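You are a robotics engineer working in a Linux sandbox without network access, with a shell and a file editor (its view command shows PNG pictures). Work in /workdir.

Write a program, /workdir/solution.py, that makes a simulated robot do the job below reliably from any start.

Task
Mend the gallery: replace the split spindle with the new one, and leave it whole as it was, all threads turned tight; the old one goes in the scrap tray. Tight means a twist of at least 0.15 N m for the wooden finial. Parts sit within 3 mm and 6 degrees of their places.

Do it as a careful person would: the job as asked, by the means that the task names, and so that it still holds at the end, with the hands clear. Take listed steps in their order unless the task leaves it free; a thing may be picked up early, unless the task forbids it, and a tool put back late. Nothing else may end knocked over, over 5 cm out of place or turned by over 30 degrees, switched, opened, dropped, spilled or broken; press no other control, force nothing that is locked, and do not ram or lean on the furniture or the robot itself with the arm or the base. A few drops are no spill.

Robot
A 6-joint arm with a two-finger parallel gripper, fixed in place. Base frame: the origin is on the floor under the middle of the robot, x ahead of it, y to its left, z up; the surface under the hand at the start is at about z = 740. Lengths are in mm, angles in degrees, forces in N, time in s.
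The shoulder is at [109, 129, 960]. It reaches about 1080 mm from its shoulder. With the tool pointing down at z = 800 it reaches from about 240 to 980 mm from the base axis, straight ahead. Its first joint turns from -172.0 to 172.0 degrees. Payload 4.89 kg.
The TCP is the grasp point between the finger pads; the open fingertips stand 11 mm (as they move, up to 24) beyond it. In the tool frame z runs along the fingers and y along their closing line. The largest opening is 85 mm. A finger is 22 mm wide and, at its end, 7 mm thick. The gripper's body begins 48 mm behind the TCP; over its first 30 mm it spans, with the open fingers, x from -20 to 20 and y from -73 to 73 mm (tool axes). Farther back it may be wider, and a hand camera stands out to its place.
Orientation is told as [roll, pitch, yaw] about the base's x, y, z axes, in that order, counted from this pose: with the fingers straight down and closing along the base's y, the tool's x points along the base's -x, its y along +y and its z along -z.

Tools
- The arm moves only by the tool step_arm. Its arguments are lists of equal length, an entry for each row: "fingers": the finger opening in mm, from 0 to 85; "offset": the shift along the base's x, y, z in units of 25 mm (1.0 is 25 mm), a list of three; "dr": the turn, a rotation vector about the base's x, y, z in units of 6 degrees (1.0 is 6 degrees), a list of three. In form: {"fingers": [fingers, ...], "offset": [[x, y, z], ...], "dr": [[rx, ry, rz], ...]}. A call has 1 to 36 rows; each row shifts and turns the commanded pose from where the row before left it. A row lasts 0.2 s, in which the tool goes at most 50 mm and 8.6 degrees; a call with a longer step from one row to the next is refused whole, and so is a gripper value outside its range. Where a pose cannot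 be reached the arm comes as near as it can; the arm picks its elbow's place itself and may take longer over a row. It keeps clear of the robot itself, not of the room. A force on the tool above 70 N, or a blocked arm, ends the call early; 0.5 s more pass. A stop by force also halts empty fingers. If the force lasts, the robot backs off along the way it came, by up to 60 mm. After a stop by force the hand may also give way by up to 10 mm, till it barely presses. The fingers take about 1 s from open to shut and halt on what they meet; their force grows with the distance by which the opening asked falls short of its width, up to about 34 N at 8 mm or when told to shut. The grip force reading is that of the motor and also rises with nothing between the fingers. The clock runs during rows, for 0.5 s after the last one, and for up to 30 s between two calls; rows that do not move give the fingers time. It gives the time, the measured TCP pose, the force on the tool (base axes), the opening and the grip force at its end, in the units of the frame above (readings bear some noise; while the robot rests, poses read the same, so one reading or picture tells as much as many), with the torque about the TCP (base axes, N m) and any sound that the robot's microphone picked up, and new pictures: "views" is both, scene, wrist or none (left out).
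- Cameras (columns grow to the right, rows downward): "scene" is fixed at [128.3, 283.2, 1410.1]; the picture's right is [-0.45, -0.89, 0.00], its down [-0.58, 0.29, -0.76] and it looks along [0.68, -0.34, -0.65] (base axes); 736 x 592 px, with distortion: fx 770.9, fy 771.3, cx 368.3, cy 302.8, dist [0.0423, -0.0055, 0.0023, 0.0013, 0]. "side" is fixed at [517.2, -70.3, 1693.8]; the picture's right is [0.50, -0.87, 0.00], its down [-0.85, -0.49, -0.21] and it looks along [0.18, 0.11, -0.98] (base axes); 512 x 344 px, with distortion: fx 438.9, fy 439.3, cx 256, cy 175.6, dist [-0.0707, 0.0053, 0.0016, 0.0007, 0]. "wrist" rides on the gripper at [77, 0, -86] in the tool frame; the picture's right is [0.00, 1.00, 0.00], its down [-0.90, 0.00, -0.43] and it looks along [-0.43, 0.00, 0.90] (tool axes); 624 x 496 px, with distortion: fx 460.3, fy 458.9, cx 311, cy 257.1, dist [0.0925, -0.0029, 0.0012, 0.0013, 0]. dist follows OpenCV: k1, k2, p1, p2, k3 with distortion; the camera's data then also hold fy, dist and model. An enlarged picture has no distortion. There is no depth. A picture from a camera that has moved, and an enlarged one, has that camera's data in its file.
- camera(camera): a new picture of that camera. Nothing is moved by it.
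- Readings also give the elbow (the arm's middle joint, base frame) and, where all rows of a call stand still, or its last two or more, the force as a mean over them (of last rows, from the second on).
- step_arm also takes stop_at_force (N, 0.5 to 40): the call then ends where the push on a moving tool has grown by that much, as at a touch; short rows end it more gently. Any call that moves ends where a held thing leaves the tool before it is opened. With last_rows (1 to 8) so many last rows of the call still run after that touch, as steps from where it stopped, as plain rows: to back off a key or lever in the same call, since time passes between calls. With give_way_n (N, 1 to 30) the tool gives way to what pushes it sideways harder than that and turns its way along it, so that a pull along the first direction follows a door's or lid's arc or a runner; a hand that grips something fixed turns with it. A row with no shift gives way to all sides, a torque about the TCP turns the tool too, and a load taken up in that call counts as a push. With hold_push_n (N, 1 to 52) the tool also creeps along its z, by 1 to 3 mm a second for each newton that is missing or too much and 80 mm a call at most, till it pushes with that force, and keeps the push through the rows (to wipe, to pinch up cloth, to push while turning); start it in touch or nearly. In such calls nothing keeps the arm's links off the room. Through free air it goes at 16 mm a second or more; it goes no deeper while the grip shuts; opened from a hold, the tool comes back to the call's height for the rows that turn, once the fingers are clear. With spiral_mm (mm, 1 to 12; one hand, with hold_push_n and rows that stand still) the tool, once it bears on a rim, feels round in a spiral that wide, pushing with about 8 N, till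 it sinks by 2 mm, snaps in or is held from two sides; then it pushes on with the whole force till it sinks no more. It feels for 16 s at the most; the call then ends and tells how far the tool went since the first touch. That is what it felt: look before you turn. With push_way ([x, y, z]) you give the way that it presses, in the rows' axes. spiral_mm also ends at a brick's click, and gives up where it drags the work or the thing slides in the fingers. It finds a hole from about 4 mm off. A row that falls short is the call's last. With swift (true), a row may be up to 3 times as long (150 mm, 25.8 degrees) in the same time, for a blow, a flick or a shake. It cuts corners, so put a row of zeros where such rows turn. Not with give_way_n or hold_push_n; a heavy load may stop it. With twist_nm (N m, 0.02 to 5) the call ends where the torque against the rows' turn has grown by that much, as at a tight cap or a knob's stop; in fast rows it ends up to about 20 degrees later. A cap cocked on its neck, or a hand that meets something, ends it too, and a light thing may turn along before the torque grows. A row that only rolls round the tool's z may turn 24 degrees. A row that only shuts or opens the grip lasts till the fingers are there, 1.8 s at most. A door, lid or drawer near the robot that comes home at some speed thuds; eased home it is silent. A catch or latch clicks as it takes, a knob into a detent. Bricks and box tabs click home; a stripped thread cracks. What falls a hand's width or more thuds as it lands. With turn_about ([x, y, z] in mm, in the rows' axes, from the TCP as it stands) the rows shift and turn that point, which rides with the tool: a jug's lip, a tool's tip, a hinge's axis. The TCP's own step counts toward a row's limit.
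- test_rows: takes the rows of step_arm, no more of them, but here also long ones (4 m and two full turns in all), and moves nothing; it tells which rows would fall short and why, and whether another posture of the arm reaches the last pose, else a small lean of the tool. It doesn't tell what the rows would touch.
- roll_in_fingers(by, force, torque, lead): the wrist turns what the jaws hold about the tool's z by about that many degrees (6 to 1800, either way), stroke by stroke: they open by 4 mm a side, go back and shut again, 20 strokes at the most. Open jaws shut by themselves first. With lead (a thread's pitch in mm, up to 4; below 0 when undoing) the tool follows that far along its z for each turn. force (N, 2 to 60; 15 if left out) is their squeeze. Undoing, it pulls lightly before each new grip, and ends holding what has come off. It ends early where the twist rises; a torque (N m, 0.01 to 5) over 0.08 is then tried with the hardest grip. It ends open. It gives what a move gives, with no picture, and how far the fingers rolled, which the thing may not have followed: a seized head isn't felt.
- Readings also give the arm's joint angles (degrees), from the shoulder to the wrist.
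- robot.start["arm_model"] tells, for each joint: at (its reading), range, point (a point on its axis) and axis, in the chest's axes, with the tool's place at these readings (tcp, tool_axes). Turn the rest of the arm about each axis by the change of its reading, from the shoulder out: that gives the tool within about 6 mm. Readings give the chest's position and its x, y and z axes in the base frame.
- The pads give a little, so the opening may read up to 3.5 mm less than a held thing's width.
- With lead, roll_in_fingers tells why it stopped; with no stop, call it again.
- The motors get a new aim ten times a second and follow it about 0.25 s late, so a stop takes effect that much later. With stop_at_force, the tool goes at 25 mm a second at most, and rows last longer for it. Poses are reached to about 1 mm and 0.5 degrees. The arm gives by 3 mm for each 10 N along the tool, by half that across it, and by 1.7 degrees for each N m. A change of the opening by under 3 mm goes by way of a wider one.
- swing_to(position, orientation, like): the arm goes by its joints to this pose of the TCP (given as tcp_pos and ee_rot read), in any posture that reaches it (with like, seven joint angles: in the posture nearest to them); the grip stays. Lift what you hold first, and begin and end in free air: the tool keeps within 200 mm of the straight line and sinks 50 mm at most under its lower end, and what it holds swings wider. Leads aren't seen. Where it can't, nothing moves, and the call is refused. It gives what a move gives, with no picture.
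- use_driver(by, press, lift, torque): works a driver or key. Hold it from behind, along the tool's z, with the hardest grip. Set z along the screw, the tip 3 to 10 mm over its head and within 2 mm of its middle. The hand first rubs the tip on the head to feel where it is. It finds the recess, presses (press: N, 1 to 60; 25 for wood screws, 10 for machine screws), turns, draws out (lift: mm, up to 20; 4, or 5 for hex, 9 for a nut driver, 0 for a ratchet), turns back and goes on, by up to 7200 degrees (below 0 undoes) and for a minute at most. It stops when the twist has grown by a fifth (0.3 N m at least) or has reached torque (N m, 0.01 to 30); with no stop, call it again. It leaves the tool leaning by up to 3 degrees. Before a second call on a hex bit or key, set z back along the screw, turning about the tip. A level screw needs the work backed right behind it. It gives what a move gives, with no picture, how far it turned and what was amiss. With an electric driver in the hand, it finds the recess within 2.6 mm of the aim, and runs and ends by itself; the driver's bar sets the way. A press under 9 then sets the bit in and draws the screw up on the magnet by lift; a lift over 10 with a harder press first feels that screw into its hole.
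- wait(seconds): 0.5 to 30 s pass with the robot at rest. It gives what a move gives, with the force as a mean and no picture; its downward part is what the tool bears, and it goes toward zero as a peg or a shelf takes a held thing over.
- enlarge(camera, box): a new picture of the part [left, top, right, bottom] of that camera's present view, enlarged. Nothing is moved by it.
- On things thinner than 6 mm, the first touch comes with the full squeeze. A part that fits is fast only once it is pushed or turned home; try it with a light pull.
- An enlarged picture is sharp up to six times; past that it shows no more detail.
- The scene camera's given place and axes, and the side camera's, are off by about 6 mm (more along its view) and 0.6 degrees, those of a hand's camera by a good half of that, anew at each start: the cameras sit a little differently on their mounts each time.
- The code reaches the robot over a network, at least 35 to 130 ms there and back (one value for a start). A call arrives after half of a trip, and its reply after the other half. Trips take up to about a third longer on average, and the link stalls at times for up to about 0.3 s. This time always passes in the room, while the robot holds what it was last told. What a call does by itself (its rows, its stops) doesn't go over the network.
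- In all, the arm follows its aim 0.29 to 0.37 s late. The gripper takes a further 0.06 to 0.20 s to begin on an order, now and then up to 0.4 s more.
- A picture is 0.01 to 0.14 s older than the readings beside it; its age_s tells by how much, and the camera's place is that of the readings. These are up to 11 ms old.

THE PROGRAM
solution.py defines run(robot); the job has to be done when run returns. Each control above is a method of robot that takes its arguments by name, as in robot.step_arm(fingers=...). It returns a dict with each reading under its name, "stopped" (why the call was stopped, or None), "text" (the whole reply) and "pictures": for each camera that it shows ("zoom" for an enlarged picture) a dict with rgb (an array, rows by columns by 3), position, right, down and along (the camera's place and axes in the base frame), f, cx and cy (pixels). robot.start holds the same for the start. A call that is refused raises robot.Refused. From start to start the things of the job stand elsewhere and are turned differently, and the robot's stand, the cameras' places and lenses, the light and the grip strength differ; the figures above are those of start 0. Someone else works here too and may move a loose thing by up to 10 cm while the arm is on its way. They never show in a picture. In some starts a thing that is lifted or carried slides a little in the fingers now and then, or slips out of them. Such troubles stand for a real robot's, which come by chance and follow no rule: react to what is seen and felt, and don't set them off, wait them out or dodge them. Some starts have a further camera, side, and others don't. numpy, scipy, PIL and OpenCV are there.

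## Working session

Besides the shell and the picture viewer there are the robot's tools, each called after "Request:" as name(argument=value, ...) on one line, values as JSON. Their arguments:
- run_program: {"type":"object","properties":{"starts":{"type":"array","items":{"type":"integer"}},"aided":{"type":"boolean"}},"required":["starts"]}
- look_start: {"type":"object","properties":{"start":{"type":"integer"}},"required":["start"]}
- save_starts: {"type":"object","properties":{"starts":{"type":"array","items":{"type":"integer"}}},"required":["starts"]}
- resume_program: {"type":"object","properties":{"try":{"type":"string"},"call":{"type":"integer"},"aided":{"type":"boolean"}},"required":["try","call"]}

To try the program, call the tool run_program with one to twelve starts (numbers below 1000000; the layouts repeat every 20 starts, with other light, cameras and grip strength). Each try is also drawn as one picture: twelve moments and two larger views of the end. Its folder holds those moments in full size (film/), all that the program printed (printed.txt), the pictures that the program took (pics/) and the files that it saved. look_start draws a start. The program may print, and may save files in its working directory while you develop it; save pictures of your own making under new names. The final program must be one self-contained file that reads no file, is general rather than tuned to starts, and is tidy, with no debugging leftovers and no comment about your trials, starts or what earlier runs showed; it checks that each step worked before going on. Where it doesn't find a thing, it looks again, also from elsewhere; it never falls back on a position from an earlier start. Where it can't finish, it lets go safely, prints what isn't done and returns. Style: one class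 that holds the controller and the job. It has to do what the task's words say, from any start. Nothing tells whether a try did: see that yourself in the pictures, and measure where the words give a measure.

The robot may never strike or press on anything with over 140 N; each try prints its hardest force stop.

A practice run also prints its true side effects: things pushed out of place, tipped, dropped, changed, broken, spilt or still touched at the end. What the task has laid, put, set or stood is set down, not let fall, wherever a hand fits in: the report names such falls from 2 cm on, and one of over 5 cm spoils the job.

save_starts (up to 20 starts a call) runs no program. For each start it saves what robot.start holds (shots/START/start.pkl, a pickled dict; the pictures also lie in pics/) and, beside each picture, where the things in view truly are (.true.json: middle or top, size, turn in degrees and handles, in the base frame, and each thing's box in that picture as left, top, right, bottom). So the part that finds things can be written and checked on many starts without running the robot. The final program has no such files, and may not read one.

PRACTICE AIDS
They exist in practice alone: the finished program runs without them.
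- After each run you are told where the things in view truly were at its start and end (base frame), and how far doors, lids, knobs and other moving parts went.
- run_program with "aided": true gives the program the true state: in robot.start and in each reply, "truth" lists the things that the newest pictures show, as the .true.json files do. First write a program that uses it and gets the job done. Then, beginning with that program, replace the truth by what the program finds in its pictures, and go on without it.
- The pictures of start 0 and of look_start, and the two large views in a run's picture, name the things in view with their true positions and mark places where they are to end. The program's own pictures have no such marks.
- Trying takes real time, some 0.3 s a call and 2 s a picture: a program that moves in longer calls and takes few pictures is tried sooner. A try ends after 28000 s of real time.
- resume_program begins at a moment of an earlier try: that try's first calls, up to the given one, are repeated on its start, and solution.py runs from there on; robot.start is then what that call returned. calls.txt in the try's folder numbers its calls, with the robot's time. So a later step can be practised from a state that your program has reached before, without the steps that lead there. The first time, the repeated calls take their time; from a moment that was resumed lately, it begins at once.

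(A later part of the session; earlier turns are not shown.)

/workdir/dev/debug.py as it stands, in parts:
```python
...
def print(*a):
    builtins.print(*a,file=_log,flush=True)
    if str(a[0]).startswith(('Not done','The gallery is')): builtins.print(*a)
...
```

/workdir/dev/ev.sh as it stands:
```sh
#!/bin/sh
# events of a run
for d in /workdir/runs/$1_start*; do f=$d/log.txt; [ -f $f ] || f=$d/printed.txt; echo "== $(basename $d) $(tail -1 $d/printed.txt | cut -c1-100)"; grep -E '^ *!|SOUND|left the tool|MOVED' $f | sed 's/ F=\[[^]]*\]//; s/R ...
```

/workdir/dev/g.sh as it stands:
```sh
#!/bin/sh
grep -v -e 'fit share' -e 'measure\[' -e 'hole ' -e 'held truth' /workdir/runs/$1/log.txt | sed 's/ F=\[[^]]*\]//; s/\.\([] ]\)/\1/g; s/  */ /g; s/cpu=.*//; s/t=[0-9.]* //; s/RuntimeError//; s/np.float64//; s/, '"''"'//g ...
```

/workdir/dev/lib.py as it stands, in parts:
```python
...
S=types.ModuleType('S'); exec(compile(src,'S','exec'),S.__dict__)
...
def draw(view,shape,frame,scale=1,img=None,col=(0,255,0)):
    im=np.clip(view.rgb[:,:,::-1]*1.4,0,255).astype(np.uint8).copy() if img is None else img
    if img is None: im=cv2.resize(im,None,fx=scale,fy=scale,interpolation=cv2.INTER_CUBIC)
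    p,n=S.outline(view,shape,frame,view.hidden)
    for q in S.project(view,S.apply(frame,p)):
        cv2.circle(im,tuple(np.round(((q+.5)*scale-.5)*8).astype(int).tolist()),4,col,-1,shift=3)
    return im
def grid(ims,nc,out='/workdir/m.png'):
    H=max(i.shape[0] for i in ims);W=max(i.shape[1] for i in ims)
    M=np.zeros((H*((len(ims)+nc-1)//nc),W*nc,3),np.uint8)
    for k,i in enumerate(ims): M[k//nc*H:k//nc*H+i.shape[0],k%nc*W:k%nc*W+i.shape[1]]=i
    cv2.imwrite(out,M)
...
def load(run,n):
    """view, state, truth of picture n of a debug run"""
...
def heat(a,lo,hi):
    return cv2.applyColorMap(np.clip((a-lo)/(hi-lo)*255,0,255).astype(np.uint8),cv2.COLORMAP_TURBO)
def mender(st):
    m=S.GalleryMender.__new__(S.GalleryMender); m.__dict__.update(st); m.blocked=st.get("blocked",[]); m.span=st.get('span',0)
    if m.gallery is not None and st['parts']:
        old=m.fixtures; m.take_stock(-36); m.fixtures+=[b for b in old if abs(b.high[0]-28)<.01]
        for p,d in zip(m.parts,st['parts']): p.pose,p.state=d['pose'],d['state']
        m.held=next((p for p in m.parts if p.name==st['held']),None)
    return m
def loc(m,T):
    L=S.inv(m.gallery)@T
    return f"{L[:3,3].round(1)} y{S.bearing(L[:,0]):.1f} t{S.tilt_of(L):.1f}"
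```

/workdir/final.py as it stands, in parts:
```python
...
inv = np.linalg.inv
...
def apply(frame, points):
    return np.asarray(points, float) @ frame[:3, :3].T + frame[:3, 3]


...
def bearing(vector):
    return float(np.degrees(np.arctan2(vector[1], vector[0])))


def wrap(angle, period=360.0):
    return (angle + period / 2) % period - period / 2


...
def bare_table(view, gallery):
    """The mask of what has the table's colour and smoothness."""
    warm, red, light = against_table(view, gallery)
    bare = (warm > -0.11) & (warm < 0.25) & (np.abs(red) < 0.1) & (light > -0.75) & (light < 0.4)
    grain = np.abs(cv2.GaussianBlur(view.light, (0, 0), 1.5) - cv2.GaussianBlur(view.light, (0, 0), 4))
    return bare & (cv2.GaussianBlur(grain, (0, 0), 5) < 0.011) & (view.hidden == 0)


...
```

Request:
run_program(starts=[504,505,510,511,513,514,515,519,501,502,509,516], aided=true)

```text
start 504: the program ran to its end; ended at 730 s after 407 calls; force stops 0; side effects: none; picture: runs/028_start504/film.png
truly, at the start (base frame, mm): spindle middle [348.0, 505.0, 803.0], turned 0.0 degrees; spindle middle [260.0, 385.0, 794.0], turned 0.0 degrees; spindle middle [420.0, 505.0, 803.0], turned 0.0 degrees; spindle middle [456.0, 505.0, 803.0], turned 0.0 degrees; spindle middle [492.0, 505.0, 803.0], turned 0.0 degrees; gallery hand rail middle [420.0, 505.0, 848.0], turned 0.0 degrees; wooden finial middle [310.0, 505.0, 875.0], turned 0.0 degrees; wooden finial middle [530.0, 505.0, 875.0], turned 0.0 degrees; split spindle middle [384.0, 505.0, 803.0], turned 0.0 degrees; scrap tray top [660.0, 435.0, 744.0], turned 0.0 degrees
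truly, at the end (base frame, mm): spindle middle [348.0, 505.0, 803.0], turned 0.0 degrees; spindle middle [384.0, 505.0, 803.0], turned 0.0 degrees; spindle middle [420.0, 505.0, 803.0], turned 0.0 degrees; spindle middle [456.0, 505.0, 803.0], turned 0.0 degrees; spindle middle [492.0, 505.0, 803.0], turned 0.0 degrees; gallery hand rail middle [421.0, 504.0, 848.0], turned 0.0 degrees; wooden finial middle [310.0, 505.0, 875.0], turned 153.0 degrees; wooden finial middle [530.0, 505.0, 875.0], turned 150.0 degrees; split spindle middle [658.0, 432.0, 751.0], turned 3.0 degrees; scrap tray top [660.0, 435.0, 744.0], turned 0.0 degrees; scrap tray middle [660.0, 435.0, 753.0], turned 0.0 degrees
The gallery is mended.

start 505: the program ran to its end; ended at 754 s after 410 calls; force stops 0; side effects: none; picture: runs/028_start505/film.png
truly, at the start (base frame, mm): spindle middle [298.0, 705.0, 803.0], turned 0.0 degrees; spindle middle [210.0, 585.0, 794.0], turned 0.0 degrees; spindle middle [370.0, 705.0, 803.0], turned 0.0 degrees; spindle middle [406.0, 705.0, 803.0], turned 0.0 degrees; spindle middle [442.0, 705.0, 803.0], turned 0.0 degrees; gallery hand rail middle [370.0, 705.0, 848.0], turned 0.0 degrees; wooden finial middle [260.0, 705.0, 875.0], turned 0.0 degrees; wooden finial middle [480.0, 705.0, 875.0], turned 0.0 degrees; split spindle middle [334.0, 705.0, 803.0], turned 0.0 degrees; scrap tray top [610.0, 635.0, 744.0], turned 0.0 degrees
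truly, at the end (base frame, mm): spindle middle [298.0, 705.0, 803.0], turned 0.0 degrees; spindle middle [334.0, 705.0, 803.0], turned 16.0 degrees; spindle middle [370.0, 705.0, 803.0], turned 0.0 degrees; spindle middle [406.0, 705.0, 803.0], turned 0.0 degrees; spindle middle [442.0, 705.0, 803.0], turned 0.0 degrees; gallery hand rail middle [370.0, 705.0, 848.0], turned 0.0 degrees; wooden finial middle [260.0, 705.0, 875.0], turned 160.0 degrees; wooden finial middle [480.0, 705.0, 875.0], turned 155.0 degrees; split spindle middle [610.0, 632.0, 751.0], turned 151.0 degrees; scrap tray top [610.0, 635.0, 744.0], turned 0.0 degrees; scrap tray middle [610.0, 635.0, 753.0], turned 0.0 degrees
The gallery is mended.

start 510: the program ran to its end; ended at 732 s after 405 calls; force stops 0; side effects: none; picture: runs/028_start510/film.png
truly, at the start (base frame, mm): spindle middle [655.0, -248.0, 803.0], turned -90.0 degrees; spindle middle [535.0, -160.0, 794.0], turned -90.0 degrees; spindle middle [655.0, -320.0, 803.0], turned -90.0 degrees; spindle middle [655.0, -356.0, 803.0], turned -90.0 degrees; spindle middle [655.0, -392.0, 803.0], turned -90.0 degrees; gallery hand rail middle [655.0, -320.0, 848.0], turned -90.0 degrees; wooden finial middle [655.0, -210.0, 875.0], turned -90.0 degrees; wooden finial middle [655.0, -430.0, 875.0], turned -90.0 degrees; split spindle middle [655.0, -284.0, 803.0], turned -90.0 degrees; scrap tray top [585.0, -560.0, 744.0], turned -90.0 degrees; scrap tray middle [585.0, -560.0, 753.0], turned -90.0 degrees; gallery leaflet middle [873.0, -404.0, 873.0], turned -105.0 degrees
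truly, at the end (base frame, mm): spindle middle [655.0, -248.0, 803.0], turned -90.0 degrees; spindle middle [655.0, -284.0, 803.0], turned -90.0 degrees; spindle middle [655.0, -320.0, 803.0], turned -90.0 degrees; spindle middle [655.0, -356.0, 803.0], turned -90.0 degrees; spindle middle [655.0, -392.0, 803.0], turned -90.0 degrees; gallery hand rail middle [655.0, -319.0, 848.0], turned -90.0 degrees; wooden finial middle [655.0, -210.0, 875.0], turned 77.0 degrees; wooden finial middle [655.0, -430.0, 875.0], turned 71.0 degrees; split spindle middle [583.0, -560.0, 751.0], turned 80.0 degrees; scrap tray top [585.0, -560.0, 744.0], turned -90.0 degrees; scrap tray middle [585.0, -560.0, 753.0], turned -90.0 degrees; gallery leaflet middle [873.0, -404.0, 873.0], turned -105.0 degrees
The gallery is mended.

start 511: the program ran to its end; ended at 739 s after 428 calls; force stops 0; side effects: none; picture: runs/028_start511/film.png
truly, at the start (base frame, mm): spindle middle [248.0, 555.0, 803.0], turned 0.0 degrees; spindle middle [160.0, 435.0, 794.0], turned 0.0 degrees; spindle middle [320.0, 555.0, 803.0], turned 0.0 degrees; spindle middle [356.0, 555.0, 803.0], turned 0.0 degrees; spindle middle [392.0, 555.0, 803.0], turned 0.0 degrees; gallery hand rail middle [320.0, 555.0, 848.0], turned 0.0 degrees; wooden finial middle [210.0, 555.0, 875.0], turned 0.0 degrees; wooden finial middle [430.0, 555.0, 875.0], turned 0.0 degrees; split spindle middle [284.0, 555.0, 803.0], turned 0.0 degrees; scrap tray top [560.0, 485.0, 744.0], turned 0.0 degrees; gallery leaflet middle [373.0, 853.0, 873.0], turned 5.0 degrees
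truly, at the end (base frame, mm): spindle middle [248.0, 555.0, 803.0], turned 0.0 degrees; spindle middle [284.0, 555.0, 803.0], turned 0.0 degrees; spindle middle [320.0, 555.0, 803.0], turned 0.0 degrees; spindle middle [356.0, 555.0, 803.0], turned 0.0 degrees; spindle middle [392.0, 555.0, 803.0], turned 0.0 degrees; gallery hand rail middle [321.0, 555.0, 848.0], turned 0.0 degrees; wooden finial middle [210.0, 555.0, 875.0], turned 161.0 degrees; wooden finial middle [430.0, 555.0, 875.0], turned 159.0 degrees; split spindle middle [560.0, 485.0, 751.0], turned 0.0 degrees; scrap tray top [560.0, 485.0, 744.0], turned 0.0 degrees; scrap tray middle [560.0, 485.0, 753.0], turned 0.0 degrees
The gallery is mended.

start 513: the program ran to its end; ended at 620 s after 406 calls; force stops 0; side effects: none; picture: runs/028_start513/film.png
truly, at the start (base frame, mm): spindle middle [298.0, 655.0, 803.0], turned 0.0 degrees; spindle middle [210.0, 535.0, 794.0], turned 0.0 degrees; spindle middle [370.0, 655.0, 803.0], turned 0.0 degrees; spindle middle [406.0, 655.0, 803.0], turned 0.0 degrees; spindle middle [442.0, 655.0, 803.0], turned 0.0 degrees; gallery hand rail middle [370.0, 655.0, 848.0], turned 0.0 degrees; wooden finial middle [260.0, 655.0, 875.0], turned 0.0 degrees; wooden finial middle [480.0, 655.0, 875.0], turned 0.0 degrees; split spindle middle [334.0, 655.0, 803.0], turned 0.0 degrees; scrap tray top [610.0, 585.0, 744.0], turned 0.0 degrees
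truly, at the end (base frame, mm): spindle middle [298.0, 655.0, 803.0], turned 0.0 degrees; spindle middle [340.0, 872.0, 747.0], turned -93.0 degrees; spindle middle [370.0, 655.0, 803.0], turned 0.0 degrees; spindle middle [406.0, 655.0, 803.0], turned 0.0 degrees; spindle middle [442.0, 655.0, 803.0], turned 0.0 degrees; gallery hand rail middle [390.0, 565.0, 747.0], turned 0.0 degrees; wooden finial middle [290.0, 515.0, 760.0], turned 38.0 degrees; wooden finial middle [481.0, 516.0, 760.0], turned 54.0 degrees; split spindle middle [618.0, 585.0, 751.0], turned -177.0 degrees; scrap tray top [610.0, 585.0, 744.0], turned 0.0 degrees; scrap tray middle [610.0, 585.0, 753.0], turned 0.0 degrees
Not done: set the new spindle in; put the hand rail back; screw on the left finial; screw on the right finial; have the split spindle in the tray

start 514: the program ran to its end; ended at 802 s after 460 calls; force stops 0; side effects: none; picture: runs/028_start514/film.png
truly, at the start (base frame, mm): spindle middle [709.0, 217.0, 803.0], turned -45.0 degrees; spindle middle [562.0, 194.0, 794.0], turned -45.0 degrees; spindle middle [760.0, 166.0, 803.0], turned -45.0 degrees; spindle middle [786.0, 141.0, 803.0], turned -45.0 degrees; spindle middle [811.0, 115.0, 803.0], turned -45.0 degrees; gallery hand rail middle [760.0, 166.0, 848.0], turned -45.0 degrees; wooden finial middle [682.0, 244.0, 875.0], turned -45.0 degrees; wooden finial middle [838.0, 88.0, 875.0], turned -45.0 degrees; split spindle middle [735.0, 192.0, 803.0], turned -45.0 degrees; scrap tray top [880.0, -53.0, 744.0], turned -45.0 degrees
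truly, at the end (base frame, mm): spindle middle [709.0, 217.0, 803.0], turned -45.0 degrees; spindle middle [735.0, 192.0, 803.0], turned -42.0 degrees; spindle middle [760.0, 166.0, 803.0], turned -45.0 degrees; spindle middle [786.0, 141.0, 803.0], turned -45.0 degrees; spindle middle [811.0, 115.0, 803.0], turned -45.0 degrees; gallery hand rail middle [760.0, 165.0, 848.0], turned -45.0 degrees; wooden finial middle [682.0, 244.0, 875.0], turned 85.0 degrees; wooden finial middle [838.0, 88.0, 875.0], turned 112.0 degrees; split spindle middle [877.0, -56.0, 751.0], turned 45.0 degrees; scrap tray top [881.0, -53.0, 744.0], turned -45.0 degrees; scrap tray middle [881.0, -53.0, 753.0], turned -45.0 degrees
The gallery is mended.

start 515: the program ran to its end; ended at 769 s after 430 calls; force stops 0; side effects: none; picture: runs/028_start515/film.png
truly, at the start (base frame, mm): spindle middle [358.0, -639.0, 803.0], turned -135.0 degrees; spindle middle [336.0, -492.0, 794.0], turned -135.0 degrees; spindle middle [307.0, -689.0, 803.0], turned -135.0 degrees; spindle middle [282.0, -715.0, 803.0], turned -135.0 degrees; spindle middle [257.0, -740.0, 803.0], turned -135.0 degrees; gallery hand rail middle [307.0, -689.0, 848.0], turned -135.0 degrees; wooden finial middle [385.0, -612.0, 875.0], turned -135.0 degrees; wooden finial middle [230.0, -767.0, 875.0], turned -135.0 degrees; split spindle middle [333.0, -664.0, 803.0], turned -135.0 degrees; scrap tray top [88.0, -810.0, 744.0], turned -135.0 degrees
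truly, at the end (base frame, mm): spindle middle [358.0, -639.0, 803.0], turned -135.0 degrees; spindle middle [333.0, -664.0, 803.0], turned -119.0 degrees; spindle middle [307.0, -690.0, 803.0], turned -135.0 degrees; spindle middle [282.0, -715.0, 803.0], turned -135.0 degrees; spindle middle [256.0, -740.0, 803.0], turned -135.0 degrees; gallery hand rail middle [307.0, -690.0, 848.0], turned -135.0 degrees; wooden finial middle [385.0, -612.0, 875.0], turned 12.0 degrees; wooden finial middle [230.0, -767.0, 875.0], turned 22.0 degrees; split spindle middle [88.0, -809.0, 751.0], turned -132.0 degrees; scrap tray top [88.0, -810.0, 744.0], turned -135.0 degrees; scrap tray middle [88.0, -810.0, 753.0], turned -135.0 degrees; gallery leaflet middle [430.0, -865.0, 873.0], turned -123.0 degrees
The gallery is mended.

start 519: the program ran to its end; ended at 686 s after 406 calls; force stops 0; side effects: none; picture: runs/028_start519/film.png
truly, at the start (base frame, mm): spindle middle [398.0, 605.0, 803.0], turned 0.0 degrees; spindle middle [310.0, 485.0, 794.0], turned 0.0 degrees; spindle middle [470.0, 605.0, 803.0], turned 0.0 degrees; spindle middle [506.0, 605.0, 803.0], turned 0.0 degrees; spindle middle [542.0, 605.0, 803.0], turned 0.0 degrees; gallery hand rail middle [470.0, 605.0, 848.0], turned 0.0 degrees; wooden finial middle [360.0, 605.0, 875.0], turned 0.0 degrees; wooden finial middle [580.0, 605.0, 875.0], turned 0.0 degrees; split spindle middle [434.0, 605.0, 803.0], turned 0.0 degrees; scrap tray top [710.0, 535.0, 744.0], turned 0.0 degrees
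truly, at the end (base frame, mm): spindle middle [398.0, 605.0, 803.0], turned 0.0 degrees; spindle middle [434.0, 605.0, 803.0], turned 1.0 degrees; spindle middle [470.0, 605.0, 803.0], turned 0.0 degrees; spindle middle [506.0, 605.0, 803.0], turned 0.0 degrees; spindle middle [542.0, 605.0, 803.0], turned 0.0 degrees; gallery hand rail middle [470.0, 604.0, 848.0], turned 0.0 degrees; wooden finial middle [360.0, 605.0, 875.0], turned 157.0 degrees; wooden finial middle [580.0, 605.0, 875.0], turned 162.0 degrees; split spindle middle [699.0, 532.0, 751.0], turned 2.0 degrees; scrap tray top [710.0, 535.0, 744.0], turned 0.0 degrees; scrap tray middle [710.0, 535.0, 753.0], turned 0.0 degrees; gallery leaflet middle [516.0, 845.0, 873.0], turned 11.0 degrees
The gallery is mended.

start 501: the program ran to its end; ended at 755 s after 408 calls; force stops 0; side effects: none; picture: runs/028_start501/film.png
truly, at the start (base frame, mm): spindle middle [198.0, 655.0, 803.0], turned 0.0 degrees; spindle middle [110.0, 535.0, 794.0], turned 0.0 degrees; spindle middle [270.0, 655.0, 803.0], turned 0.0 degrees; spindle middle [306.0, 655.0, 803.0], turned 0.0 degrees; spindle middle [342.0, 655.0, 803.0], turned 0.0 degrees; gallery hand rail middle [270.0, 655.0, 848.0], turned 0.0 degrees; wooden finial middle [160.0, 655.0, 875.0], turned 0.0 degrees; wooden finial middle [380.0, 655.0, 875.0], turned 0.0 degrees; split spindle middle [234.0, 655.0, 803.0], turned 0.0 degrees; scrap tray top [420.0, 569.0, 744.0], turned -86.0 degrees
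truly, at the end (base frame, mm): spindle middle [198.0, 655.0, 803.0], turned 0.0 degrees; spindle middle [234.0, 655.0, 803.0], turned 0.0 degrees; spindle middle [270.0, 655.0, 803.0], turned 0.0 degrees; spindle middle [306.0, 655.0, 803.0], turned 0.0 degrees; spindle middle [342.0, 655.0, 803.0], turned 0.0 degrees; gallery hand rail middle [270.0, 655.0, 848.0], turned 0.0 degrees; wooden finial middle [160.0, 655.0, 875.0], turned 52.0 degrees; wooden finial middle [380.0, 655.0, 875.0], turned 155.0 degrees; split spindle middle [418.0, 570.0, 751.0], turned 89.0 degrees; scrap tray top [421.0, 569.0, 744.0], turned -87.0 degrees; scrap tray middle [421.0, 569.0, 753.0], turned -87.0 degrees; gallery leaflet middle [437.0, 867.0, 873.0], turned -14.0 degrees
The gallery is mended.

start 502: the program ran to its end; ended at 846 s after 510 calls; force stops 0; side effects: none; picture: runs/028_start502/film.png
truly, at the start (base frame, mm): spindle middle [298.0, 605.0, 803.0], turned 0.0 degrees; spindle middle [210.0, 485.0, 794.0], turned 0.0 degrees; spindle middle [370.0, 605.0, 803.0], turned 0.0 degrees; spindle middle [406.0, 605.0, 803.0], turned 0.0 degrees; spindle middle [442.0, 605.0, 803.0], turned 0.0 degrees; gallery hand rail middle [370.0, 605.0, 848.0], turned 0.0 degrees; wooden finial middle [260.0, 605.0, 875.0], turned 0.0 degrees; wooden finial middle [480.0, 605.0, 875.0], turned 0.0 degrees; split spindle middle [334.0, 605.0, 803.0], turned 0.0 degrees; scrap tray top [291.0, 471.0, 744.0], turned 5.0 degrees
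truly, at the end (base frame, mm): spindle middle [298.0, 605.0, 803.0], turned 0.0 degrees; spindle middle [334.0, 605.0, 803.0], turned 0.0 degrees; spindle middle [370.0, 605.0, 803.0], turned 0.0 degrees; spindle middle [406.0, 605.0, 803.0], turned 0.0 degrees; spindle middle [442.0, 605.0, 803.0], turned 0.0 degrees; gallery hand rail middle [370.0, 605.0, 848.0], turned 0.0 degrees; wooden finial middle [260.0, 605.0, 875.0], turned 63.0 degrees; wooden finial middle [480.0, 605.0, 875.0], turned 150.0 degrees; split spindle middle [281.0, 467.0, 751.0], turned 6.0 degrees; scrap tray top [291.0, 472.0, 744.0], turned 5.0 degrees; scrap tray middle [291.0, 472.0, 753.0], turned 5.0 degrees
The gallery is mended.

start 509: the program ran to its end; ended at 704 s after 406 calls; force stops 0; side effects: none; picture: runs/028_start509/film.png
truly, at the start (base frame, mm): spindle middle [348.0, 605.0, 803.0], turned 0.0 degrees; spindle middle [260.0, 485.0, 794.0], turned 0.0 degrees; spindle middle [420.0, 605.0, 803.0], turned 0.0 degrees; spindle middle [456.0, 605.0, 803.0], turned 0.0 degrees; spindle middle [492.0, 605.0, 803.0], turned 0.0 degrees; gallery hand rail middle [420.0, 605.0, 848.0], turned 0.0 degrees; wooden finial middle [310.0, 605.0, 875.0], turned 0.0 degrees; wooden finial middle [530.0, 605.0, 875.0], turned 0.0 degrees; split spindle middle [384.0, 605.0, 803.0], turned 0.0 degrees; scrap tray top [422.0, 487.0, 744.0], turned 100.0 degrees
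truly, at the end (base frame, mm): spindle middle [348.0, 605.0, 803.0], turned 0.0 degrees; spindle middle [384.0, 605.0, 803.0], turned 0.0 degrees; spindle middle [420.0, 605.0, 803.0], turned 0.0 degrees; spindle middle [456.0, 605.0, 803.0], turned 0.0 degrees; spindle middle [492.0, 605.0, 803.0], turned 0.0 degrees; gallery hand rail middle [420.0, 605.0, 848.0], turned 0.0 degrees; wooden finial middle [310.0, 605.0, 875.0], turned 77.0 degrees; wooden finial middle [530.0, 605.0, 875.0], turned 61.0 degrees; split spindle middle [419.0, 494.0, 751.0], turned -80.0 degrees; scrap tray top [422.0, 487.0, 744.0], turned 100.0 degrees; scrap tray middle [422.0, 487.0, 753.0], turned 100.0 degrees
The gallery is mended.

start 516: the program ran to its end; ended at 740 s after 409 calls; force stops 0; side effects: none; picture: runs/028_start516/film.png
truly, at the start (base frame, mm): spindle middle [605.0, -198.0, 803.0], turned -90.0 degrees; spindle middle [485.0, -110.0, 794.0], turned -90.0 degrees; spindle middle [605.0, -270.0, 803.0], turned -90.0 degrees; spindle middle [605.0, -306.0, 803.0], turned -90.0 degrees; spindle middle [605.0, -342.0, 803.0], turned -90.0 degrees; gallery hand rail middle [605.0, -270.0, 848.0], turned -90.0 degrees; wooden finial middle [605.0, -160.0, 875.0], turned -90.0 degrees; wooden finial middle [605.0, -380.0, 875.0], turned -90.0 degrees; split spindle middle [605.0, -234.0, 803.0], turned -90.0 degrees; scrap tray top [509.0, -409.0, 744.0], turned 3.0 degrees
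truly, at the end (base frame, mm): spindle middle [605.0, -198.0, 803.0], turned -90.0 degrees; spindle middle [605.0, -234.0, 803.0], turned -90.0 degrees; spindle middle [605.0, -270.0, 803.0], turned -90.0 degrees; spindle middle [605.0, -306.0, 803.0], turned -90.0 degrees; spindle middle [605.0, -342.0, 803.0], turned -90.0 degrees; gallery hand rail middle [605.0, -269.0, 848.0], turned -90.0 degrees; wooden finial middle [605.0, -160.0, 875.0], turned 47.0 degrees; wooden finial middle [605.0, -380.0, 875.0], turned 66.0 degrees; split spindle middle [511.0, -407.0, 751.0], turned -156.0 degrees; scrap tray top [509.0, -409.0, 744.0], turned 3.0 degrees; scrap tray middle [509.0, -409.0, 753.0], turned 3.0 degrees; gallery leaflet middle [837.0, -396.0, 873.0], turned -97.0 degrees
The gallery is mended.
```

```bash
cd /workdir; dev/ev.sh 028 4; dev/g.sh 028_start513 170 | grep -v -e '^ *roll' -e comes_free | tail -62 | head -40
```

```text
== 028_start501 The gallery is mended.
== 028_start502 The gallery is mended.
 !set_in['hand rail', 3] t=412.4 call=253 hand=[ 76.3 -89.4 170.8] y-0.1 t0.1 o=0.0 ('the hand rail slipped from the fingers')
!put_home['hand rail'] t=412.4 call=253 hand=[ 76.3 -89.4 170.8] y-0.1 t0.1 o=0.0 ('the hand rail slipped from the fingers')
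== 028_start504 The gallery is mended.
== 028_start505 The gallery is mended.
== 028_start509 The gallery is mended.
== 028_start510 The gallery is mended.
== 028_start511 The gallery is mended.
      STOP step_arm stopped in row 16: the held thing left the tool; the commanded pose is now the measured one
      SOUND ['heard: thud']
 !find_tray[] t=313.5 call=177 hand=[182.6 -57.8 219. ] y70.4 t8.7 o=0.0 ('the split spindle slipped from the fingers')
!scrap['split spindle'] t=313.5 call=177 hand=[182.6 -57.8 219. ] y70.4 t8.7 o=0.0 ('the split spindle slipped from the fingers')
== 028_start513 Not done: set the new spindle in; put the hand rail back; screw on the left finial; screw on the rig
!park['hand rail'] t=302.4 call=165 hand=[-16.7 -85.8  73.2] y-2.9 t0.1 o=0.0 ('the hand rail slipped from the fingers')
!locate['hand rail'] t=391.5 call=242 hand=[-160.6 -185.4  201.5] y89.9 t0.1 o=84.8 ('the hand rail is not to be seen')
      SOUND ['heard: thud']
 !set_in['new spindle', 3] t=544.1 call=354 hand=[-34.6   2.  216.5] y89.7 t0.1 o=0.1 ('the new spindle slipped from the fingers')
== 028_start514 The gallery is mended.
 !pick['hand rail', '', '', 13.0] t=406.2 call=246 hand=[-14.  -90.1  70.1] y0.4 t0.1 o=39.2 ('the hand rail has been moved')
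!put_home['hand rail'] t=406.2 call=246 hand=[-14.  -90.1  70.1] y0.4 t0.1 o=39.2 ('the hand rail has been moved')
== 028_start515 The gallery is mended.
 !pick['left finial', '', '', 13.0] t=482.7 call=283 hand=[ -78.6 -135.7   75. ] y90.0 t0.0 o=36.4 ('the left finial has been moved')
!screw_on['left finial'] t=482.7 call=283 hand=[ -78.6 -135.7   75. ] y90.0 t0.0 o=36.4 ('the left finial has been moved')
== 028_start516 The gallery is mended.
== 028_start519 The gallery is mended.
 touch[55, 3] call=149 hand=[ 111 -138.3 30.8] y90.1 t0.2 o=23.4 r=True 
 let_go[] call=151 hand=[ 110.9 -139.6 75.5] y90.1 t0.2 o=37.0 r= 
park['right finial'] call=151 hand=[ 110.9 -139.6 75.5] y90.1 t0.2 o=37.0 r= 
find_tray[] call=154 hand=[239.5 -68.2 186.1] y90.1 t0.1 o=84.7 r=True [240 -69.4 0 ] y-0.1 t0.0 
pick['hand rail', 13.0] call=161 hand=[-33.3 1.7 149.8] y-0.3 t0.1 o=26.0 r= pose=[ -0.1 1.6 125.8] y-0.3 t0.1 held 
check_grip[] call=162 hand=[-33.3 1.7 149.8] y-0.3 t0.1 o=26.0 r= pose=[ -0.1 1.6 125.8] y-0.3 t0.1 held 
!park['hand rail'] call=165 hand=[-16.7 -85.8 73.2] y-2.9 t0.1 o=0.0 ('the hand rail slipped from the fingers')
take off the hand rail: the hand rail slipped from the fingers
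While backing off: a move fell short: None
find_tray[] call=170 hand=[241.5 -69.2 187.6] y90.0 t0.1 o=84.8 r=True [239.8 -69.8 0 ] y-0.1 t0.0 
!locate['hand rail'] call=242 hand=[-160.6 -185.4 201.5] y89.9 t0.1 o=84.8 ('the hand rail is not to be seen')
take off the hand rail: the hand rail is not to be seen
find_tray[] call=246 hand=[241.3 -68.9 191.6] y89.9 t0.2 o=84.8 r=True [240.1 -69.8 0 ] y-0.1 t0.0 
locate['hand rail'] call=286 hand=[ 43.1 -138 199.3] y90.0 t0.1 o=84.8 r= pose=[ 39.8 -62.1 61.5] y42.0 t28.9 loose 
pick['hand rail', 13.0] call=294 hand=[ 8 -88.9 90.2] y42.1 t29.0 o=26.0 r= pose=[ 38.5 -61.1 86.5] y42.1 t29.0 held 
check_grip[] call=295 hand=[ 8 -88.9 90.2] y42.1 t29.0 o=26.0 r= pose=[ 35.9 -62.6 92.5] y42.0 t31.9 held 
 check_grip[] call=299 hand=[-14.8 -89.5 54.3] y-0.0 t2.8 o=26.0 r= pose=[ 19 -88.9 36 ] y-0.0 t0.2 held 
 touch[55, 3] call=301 hand=[-13.1 -88.9 22.7] y-0.0 t2.4 o=26.0 r=True 
 let_go[] call=303 hand=[-12.9 -90.2 67.9] y-0.0 t3.0 o=39.5 r= 
park['hand rail'] call=303 hand=[-12.9 -90.2 67.9] y-0.0 t3.0 o=39.5 r= 
 find_tray[] call=306 hand=[242.4 -68.9 190.3] y90.1 t0.3 o=85.3 r=True [239.8 -70 0 ] y-0.1 t0.0 
 pick['split spindle', 13.0] call=313 hand=[-50.5 1.3 118.4] y-0.1 t44.8 o=13.1 r= pose=[-37.2 1.4 33.6] y-0.1 t0.2 held 
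 check_grip[] call=314 hand=[-50.5 1.3 118.4] y-0.1 t44.8 o=13.1 r= pose=[-37.2 1.4 33.6] y-0.1 t0.2 held 
 find_tray[] call=318 hand=[238.7 -68.5 188.7] y90.0 t0.4 o=13.0 r=True [239.8 -69.5 0 ] y-0.0 t0.0 
 touch[40, 3] call=322 hand=[ 240 -103.4 40.6] y-90.0 t30.0 o=13.0 r=True 
 let_go[] call=324 hand=[ 239.1 -103.4 85.4] y-90.0 t29.9 o=26.5 r= 
 locate['split spindle'] call=331 hand=[ 239.9 -137 198.1] y89.9 t0.1 o=85.2 r= pose=[244.1 -22.9 8.6] y-6.6 t89.7 loose 
 find_tray[] call=334 hand=[241.3 -68.2 187.4] y89.9 t0.1 o=85.2 r=True [239.9 -69.1 0 ] y0.0 t0.0 
scrap['split spindle'] call=334 hand=[241.3 -68.2 187.4] y89.9 t0.1 o=85.2 r= 
 find_tray[] call=336 hand=[241.3 -68.2 187.5] y89.9 t0.1 o=85.2 r=True [239.9 -69.1 0 ] y0.0 t0.0 
 locate['new spindle'] call=343 hand=[-158.9 -189 199 ] y90.2 t0.0 o=85.2 r= pose=[-160.3 -118.7 6.3] y122.9 t0.0 loose 
 pick['new spindle', 13.0] call=351 hand=[-159.1 -117.7 112 ] y90.2 t0.1 o=12.6 r= pose=[-159.1 -120 23.8] y90.2 t0.1 held 
 check_grip[] call=352 hand=[-159.1 -117.7 112 ] y90.2 t0.1 o=12.6 r= pose=[-159.1 -120 23.8] y90.2 t0.1 held 
 SOUND ['heard: thud']
 !set_in['new spindle', 3] call=354 hand=[-34.6 2 216.5] y89.7 t0.1 o=0.1 ('the new spindle slipped from the fingers')
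!put_home['new spindle'] call=354 hand=[-34.6 2 216.5] y89.7 t0.1 o=0.1 ('the new spindle slipped from the fingers')
set the new spindle in: the new spindle slipped from the fingers
 find_tray[] call=358 hand=[244 -69.6 187.5] y90.1 t0.1 o=85.2 r=True [239.8 -69.5 0 ] y-0.0 t0.0 
 locate['new spindle'] call=365 hand=[-33.6 -69.3 198.5] y89.9 t0.2 o=85.2 r= pose=[-75.8 226.6 4.7] y24.9 t89.4 loose 
 !draw_out['new spindle'] call=365 hand=[-33.6 -69.3 198.5] y89.9 t0.2 o=85.2 ('there is no room to take the new spindle')
```

View /workdir/runs/028_start513/film.png

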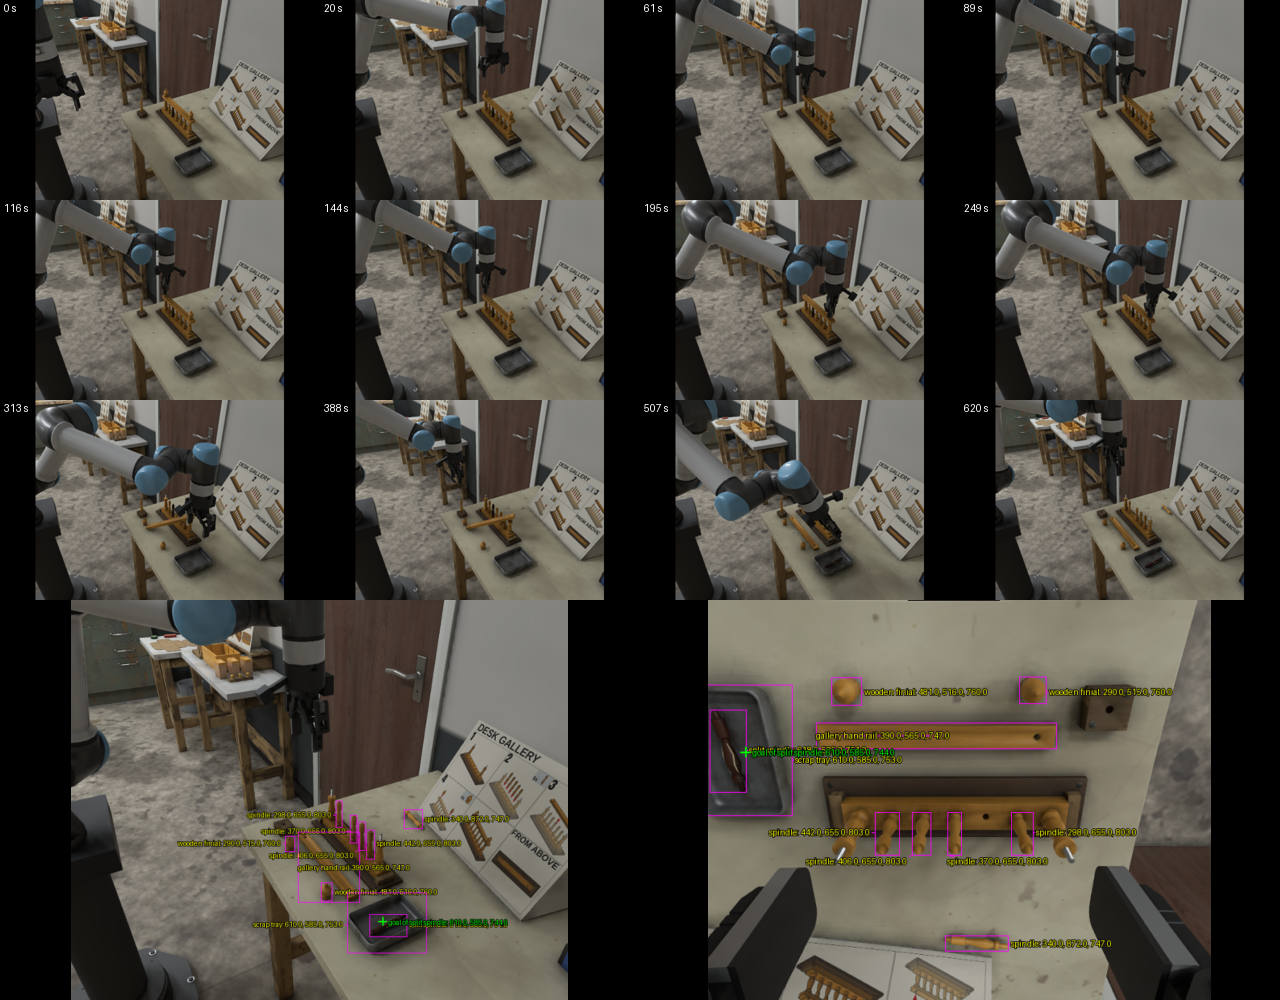

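```bash
cd /workdir; grep -E "call=(162|165) " runs/028_start513/log.txt | cut -c1-200; sed -n 163,168p runs/028_start513/calls.txt; grep -E "call=(250|251|252|253) " runs/028_start502/log.txt | cut -c1-200; cat > /tmp/a.py <<'E'
import sys; sys.path.insert(0,'/workdir/dev')
from lib import *
ims=[]
run='028_start513'
ns=[n for n in range(171,366) if os.path.exists(f'/workdir/runs/{run}/v{n:03d}.png')]
print(ns)
for n in ns[:4]+[361,363,365]:
    v,st,tr=load(run,n); m=mender(st)
    print(n,loc(m,v.hand),[(t['name'],S.apply(S.inv(m.gallery),t['centre']).round(1),t['tilt'],round(S.wrap(t.get('yaw',0)-S.bearing(m.gallery[:,0])))) for t in tr if 'centre' in t and ('rail' in t['name'] or 'leaf' in t['name'])])
    ims.append(draw(v,S.RAIL,m.rail.pose))
ims.append(heat(S.bare_table(v,m.gallery),0,1))
grid(ims,4)
E
python /tmp/a.py; awk '/call=165 /,/call=242 /' runs/028_start513/log.txt | grep -v hole | cut -c1-110 | head -50
```

```text
check_grip[] t=297.8 call=162 hand=[-33.3   1.7 149.8] y-0.3 t0.1 o=26.0 F=[ 3.9 -0.6 -2.5] r= pose=[ -0.1   1.6 125.8] y-0.3 t0.1 held cpu=0.1
!park['hand rail'] t=302.4 call=165 hand=[-16.7 -85.8  73.2] y-2.9 t0.1 o=0.0 F=[-13.8  -0.8  21.3] RuntimeError('the hand rail slipped from the fingers')
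163 299.0 s step_arm
164 300.6 s step_arm
165 302.4 s step_arm
166 304.6 s step_arm
167 307.1 s step_arm
168 309.0 s step_arm
 pick['hand rail', '', '', 13.0] t=410.7 call=251 hand=[ 75.5 -89.   50. ] y-0.1 t0.1 o=26.1 F=[-1.  -0.5  0.5] r= pose=[109.9 -89.2  26.5] y-0.1 t0.1 held cpu=0.2
 check_grip[] t=410.7 call=252 hand=[ 75.5 -89.   50. ] y-0.1 t0.1 o=26.1 F=[-1.  -0.5  0.5] r= pose=[109.9 -89.2  26.5] y-0.1 t0.1 held cpu=0.1
 !set_in['hand rail', 3] t=412.4 call=253 hand=[ 76.3 -89.4 170.8] y-0.1 t0.1 o=0.0 F=[ 0.7  0.  -0.4] RuntimeError('the hand rail slipped from the fingers')
!put_home['hand rail'] t=412.4 call=253 hand=[ 76.3 -89.4 170.8] y-0.1 t0.1 o=0.0 F=[ 0.7  0.  -0.4] RuntimeError('the hand rail slipped from the fingers')
[173, 176, 178, 180, 183, 186, 188, 190, 193, 196, 198, 200, 203, 206, 208, 210, 213, 215, 217, 220, 222, 224, 226, 228, 230, 232, 234, 236, 238, 240, 242, 246, 249, 252, 254, 256, 259, 262, 264, 266, 269, 272, 274, 276, 279, 282, 284, 286, 290, 295, 299, 306, 314, 318, 327, 329, 331, 334, 336, 339, 341, 343, 347, 352, 358, 361, 363, 365]
173 [ 19.  -82.9 285.5] y90.0 t0.2 [('gallery hand rail', array([ 37.7, -65.9,  68.3]), 29, 42)]
176 [-23.7 -66.6 198.4] y90.0 t0.1 [('gallery hand rail', array([ 37.7, -65.9,  68.3]), 29, 42), ('gallery leaflet', array([168.9, 309. , 131.3]), 0, -9)]
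178 [ 69.3 -68.6 198. ] y90.0 t0.1 [('gallery hand rail', array([ 37.7, -65.9,  68.3]), 29, 42), ('gallery leaflet', array([168.9, 309. , 131.3]), 0, -9)]
180 [  20.3 -140.6  198.5] y90.0 t0.2 [('gallery hand rail', array([ 37.7, -65.9,  68.3]), 29, 42)]
361 [-76.6  -1.5 201.3] y89.9 t0.3 [('gallery hand rail', array([ 19.7, -89.9,   5.3]), 0, 0), ('gallery leaflet', array([168.9, 309. , 131.3]), 0, -9)]
363 [ 11.2  -1.9 197.2] y89.9 t0.2 [('gallery hand rail', array([ 19.7, -89.9,   5.3]), 0, 0), ('gallery leaflet', array([168.9, 309. , 131.3]), 0, -9)]
365 [-33.6 -69.3 198.5] y89.9 t0.2 [('gallery hand rail', array([ 19.7, -89.9,   5.3]), 0, 0), ('gallery leaflet', array([168.9, 309. , 131.3]), 0, -9)]
!park['hand rail'] t=302.4 call=165 hand=[-16.7 -85.8  73.2] y-2.9 t0.1 o=0.0 F=[-13.8  -0.8  21.3] RuntimeErr
take off the hand rail: the hand rail slipped from the fingers
While backing off: a move fell short: None
find_tray[] t=312.8 call=170 hand=[241.5 -69.2 187.6] y90.0 t0.1 o=84.8 F=[-0.3  0.3 -0.5] r=True [239.8 -69.8
      fit share=0.85 moved=[-12.5 -22.2  43.3] turn=[ 17.9 -23.2  -4.6]
      fit share=0.82 moved=[ -4.  -17.6  26.5] turn=[ 25.3 -15.7  -6.8]
      fit share=0.32 moved=[-0.3 -0.7 -0.2] turn=[ 0.5 -0.2 -0.3]
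      fit share=0.33 moved=[ 0.1 -0.1  0.1] turn=[0.1 0.1 0.2]
      fit share=0.27 moved=[-0.9  0.4  0.3] turn=[ 0.4 -0.4  0. ]
 measure['hand rail', '', ''] t=322.7 call=180 hand=[  20.3 -140.6  198.5] y90.0 t0.2 o=84.8 F=[-0.5  0.7  0. 
      fit share=0.84 moved=[ -4.  -27.7  38.6] turn=[ 24.1 -16.9  -8.8]
      fit share=0.82 moved=[ -4.1 -18.5  27.7] turn=[ 23.6 -17.6  -5.9]
      fit share=0.25 moved=[ 3.1 -2.3 -0.9] turn=[-0.3  0.5 -0.5]
      fit share=0.25 moved=[ 0.3 -0.2  0.1] turn=[-0.1  0.2 -0.1]
      fit share=0.22 moved=[-1.1  0.9  0.7] turn=[-0.3 -0.  -0.1]
 measure['hand rail', '', ''] t=332.2 call=190 hand=[   8.6 -135.2  197.4] y90.0 t0.2 o=84.8 F=[0.2 0.1 0.8] r
      fit share=0.84 moved=[-15.1 -17.8  41.7] turn=[ 18.7 -22.5  -1.1]
      fit share=0.80 moved=[ -4.3 -18.8  28.2] turn=[ 20.3 -21.1  -9.1]
      fit share=0.26 moved=[ 6.2 -4.9 -3.2] turn=[ -5.2   3.  -12.2]
      fit share=0.82 moved=[-13.1 -11.8  31.8] turn=[ 18.5 -22.6  -0.4]
      fit share=0.81 moved=[-11.3 -10.1  27.1] turn=[ -7.4 -44.6  -9.2]
 measure['hand rail', '', ''] t=342.2 call=200 hand=[  25.4 -142.3  197.6] y90.0 t0.1 o=84.8 F=[ 0.1  0.2 -0.7
      fit share=0.28 moved=[ 4.2 19.3  3.2] turn=[-8.3 -0.9  5.8]
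      fit share=0.81 moved=[ 6.3 -8.6 28.5] turn=[ 27.1 -13.9  -8.5]
      fit share=0.17 moved=[-1.9  1.1  1.4] turn=[-0.1  0.2  0.7]
      fit share=0.17 moved=[-0.2  0.3  0.8] turn=[-0.7  0.6  0.3]
      fit share=0.14 moved=[-2.4 -1.3 -0.7] turn=[ 2.1 -1.6 -1.3]
 measure['hand rail', '', ''] t=352.8 call=210 hand=[  43.8 -134.6  199.9] y90.0 t0.2 o=84.8 F=[0.3 0.6 1.4] r
      fit share=0.00 moved=[0. 0. 0.] turn=[0. 0. 0.]
      fit share=0.00 moved=[0. 0. 0.] turn=[0. 0. 0.]
      fit share=0.00 moved=[0. 0. 0.] turn=[0. 0. 0.]
 measure['hand rail', '', ''] t=370.8 call=224 hand=[172.2  39.4 197.6] y89.8 t0.1 o=84.8 F=[0.1 0.7 0.4] r=Fa
      fit share=1.00 moved=[-0.1  1.3 -2.3] turn=[0.1 0.5 0.1]
      fit share=1.00 moved=[ 0.3 -0.3  1.1] turn=[ 0.5  0.4 -0.5]
      fit share=1.00 moved=[ 0.1 -0.5  1.3] turn=[0.3 0.3 0.2]
      fit share=1.00 moved=[ 0.1 -0.2  0.1] turn=[ 0.  0. -0.]
 measure['left finial', '', ''] t=376.7 call=230 hand=[ -76.7 -210.8  201.3] y90.1 t0.1 o=84.8 F=[ 0.  -0.7 -0
      fit share=1.00 moved=[ 0.   0.2 -1.8] turn=[-0.3  0.7 -0.2]
      fit share=0.99 moved=[ 0.2 -0.4  1.6] turn=[-0.2  0.5  0.3]
      fit share=1.00 moved=[ 0.2 -0.9  1.6] turn=[-0.3  0.5 -0.1]
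      fit share=1.00 moved=[ 0.2  0.1 -0.2] turn=[ 0.  0. -0.]
 measure['right finial', '', ''] t=382.2 call=236 hand=[ 110.8 -206.3  202.8] y90.2 t0.1 o=84.8 F=[-0.7  0.  -
      fit share=0.98 moved=[-0.   0.1  0.2] turn=[ 0.4 -0.   0.1]
      fit share=0.98 moved=[ 1.9 -3.   8.8] turn=[ 0.4 -0.  -0.8]
      fit share=0.98 moved=[-0.1 -5.6  8.7] turn=[ 0.4 -0.   0.2]
      fit share=0.97 moved=[-0.  -0.4  0. ] turn=[ 0.  0. -0.]
 measure['new spindle', '', ''] t=391.5 call=242 hand=[-160.6 -185.4  201.5] y89.9 t0.1 o=84.8 F=[-0.4  0.7 -1
```

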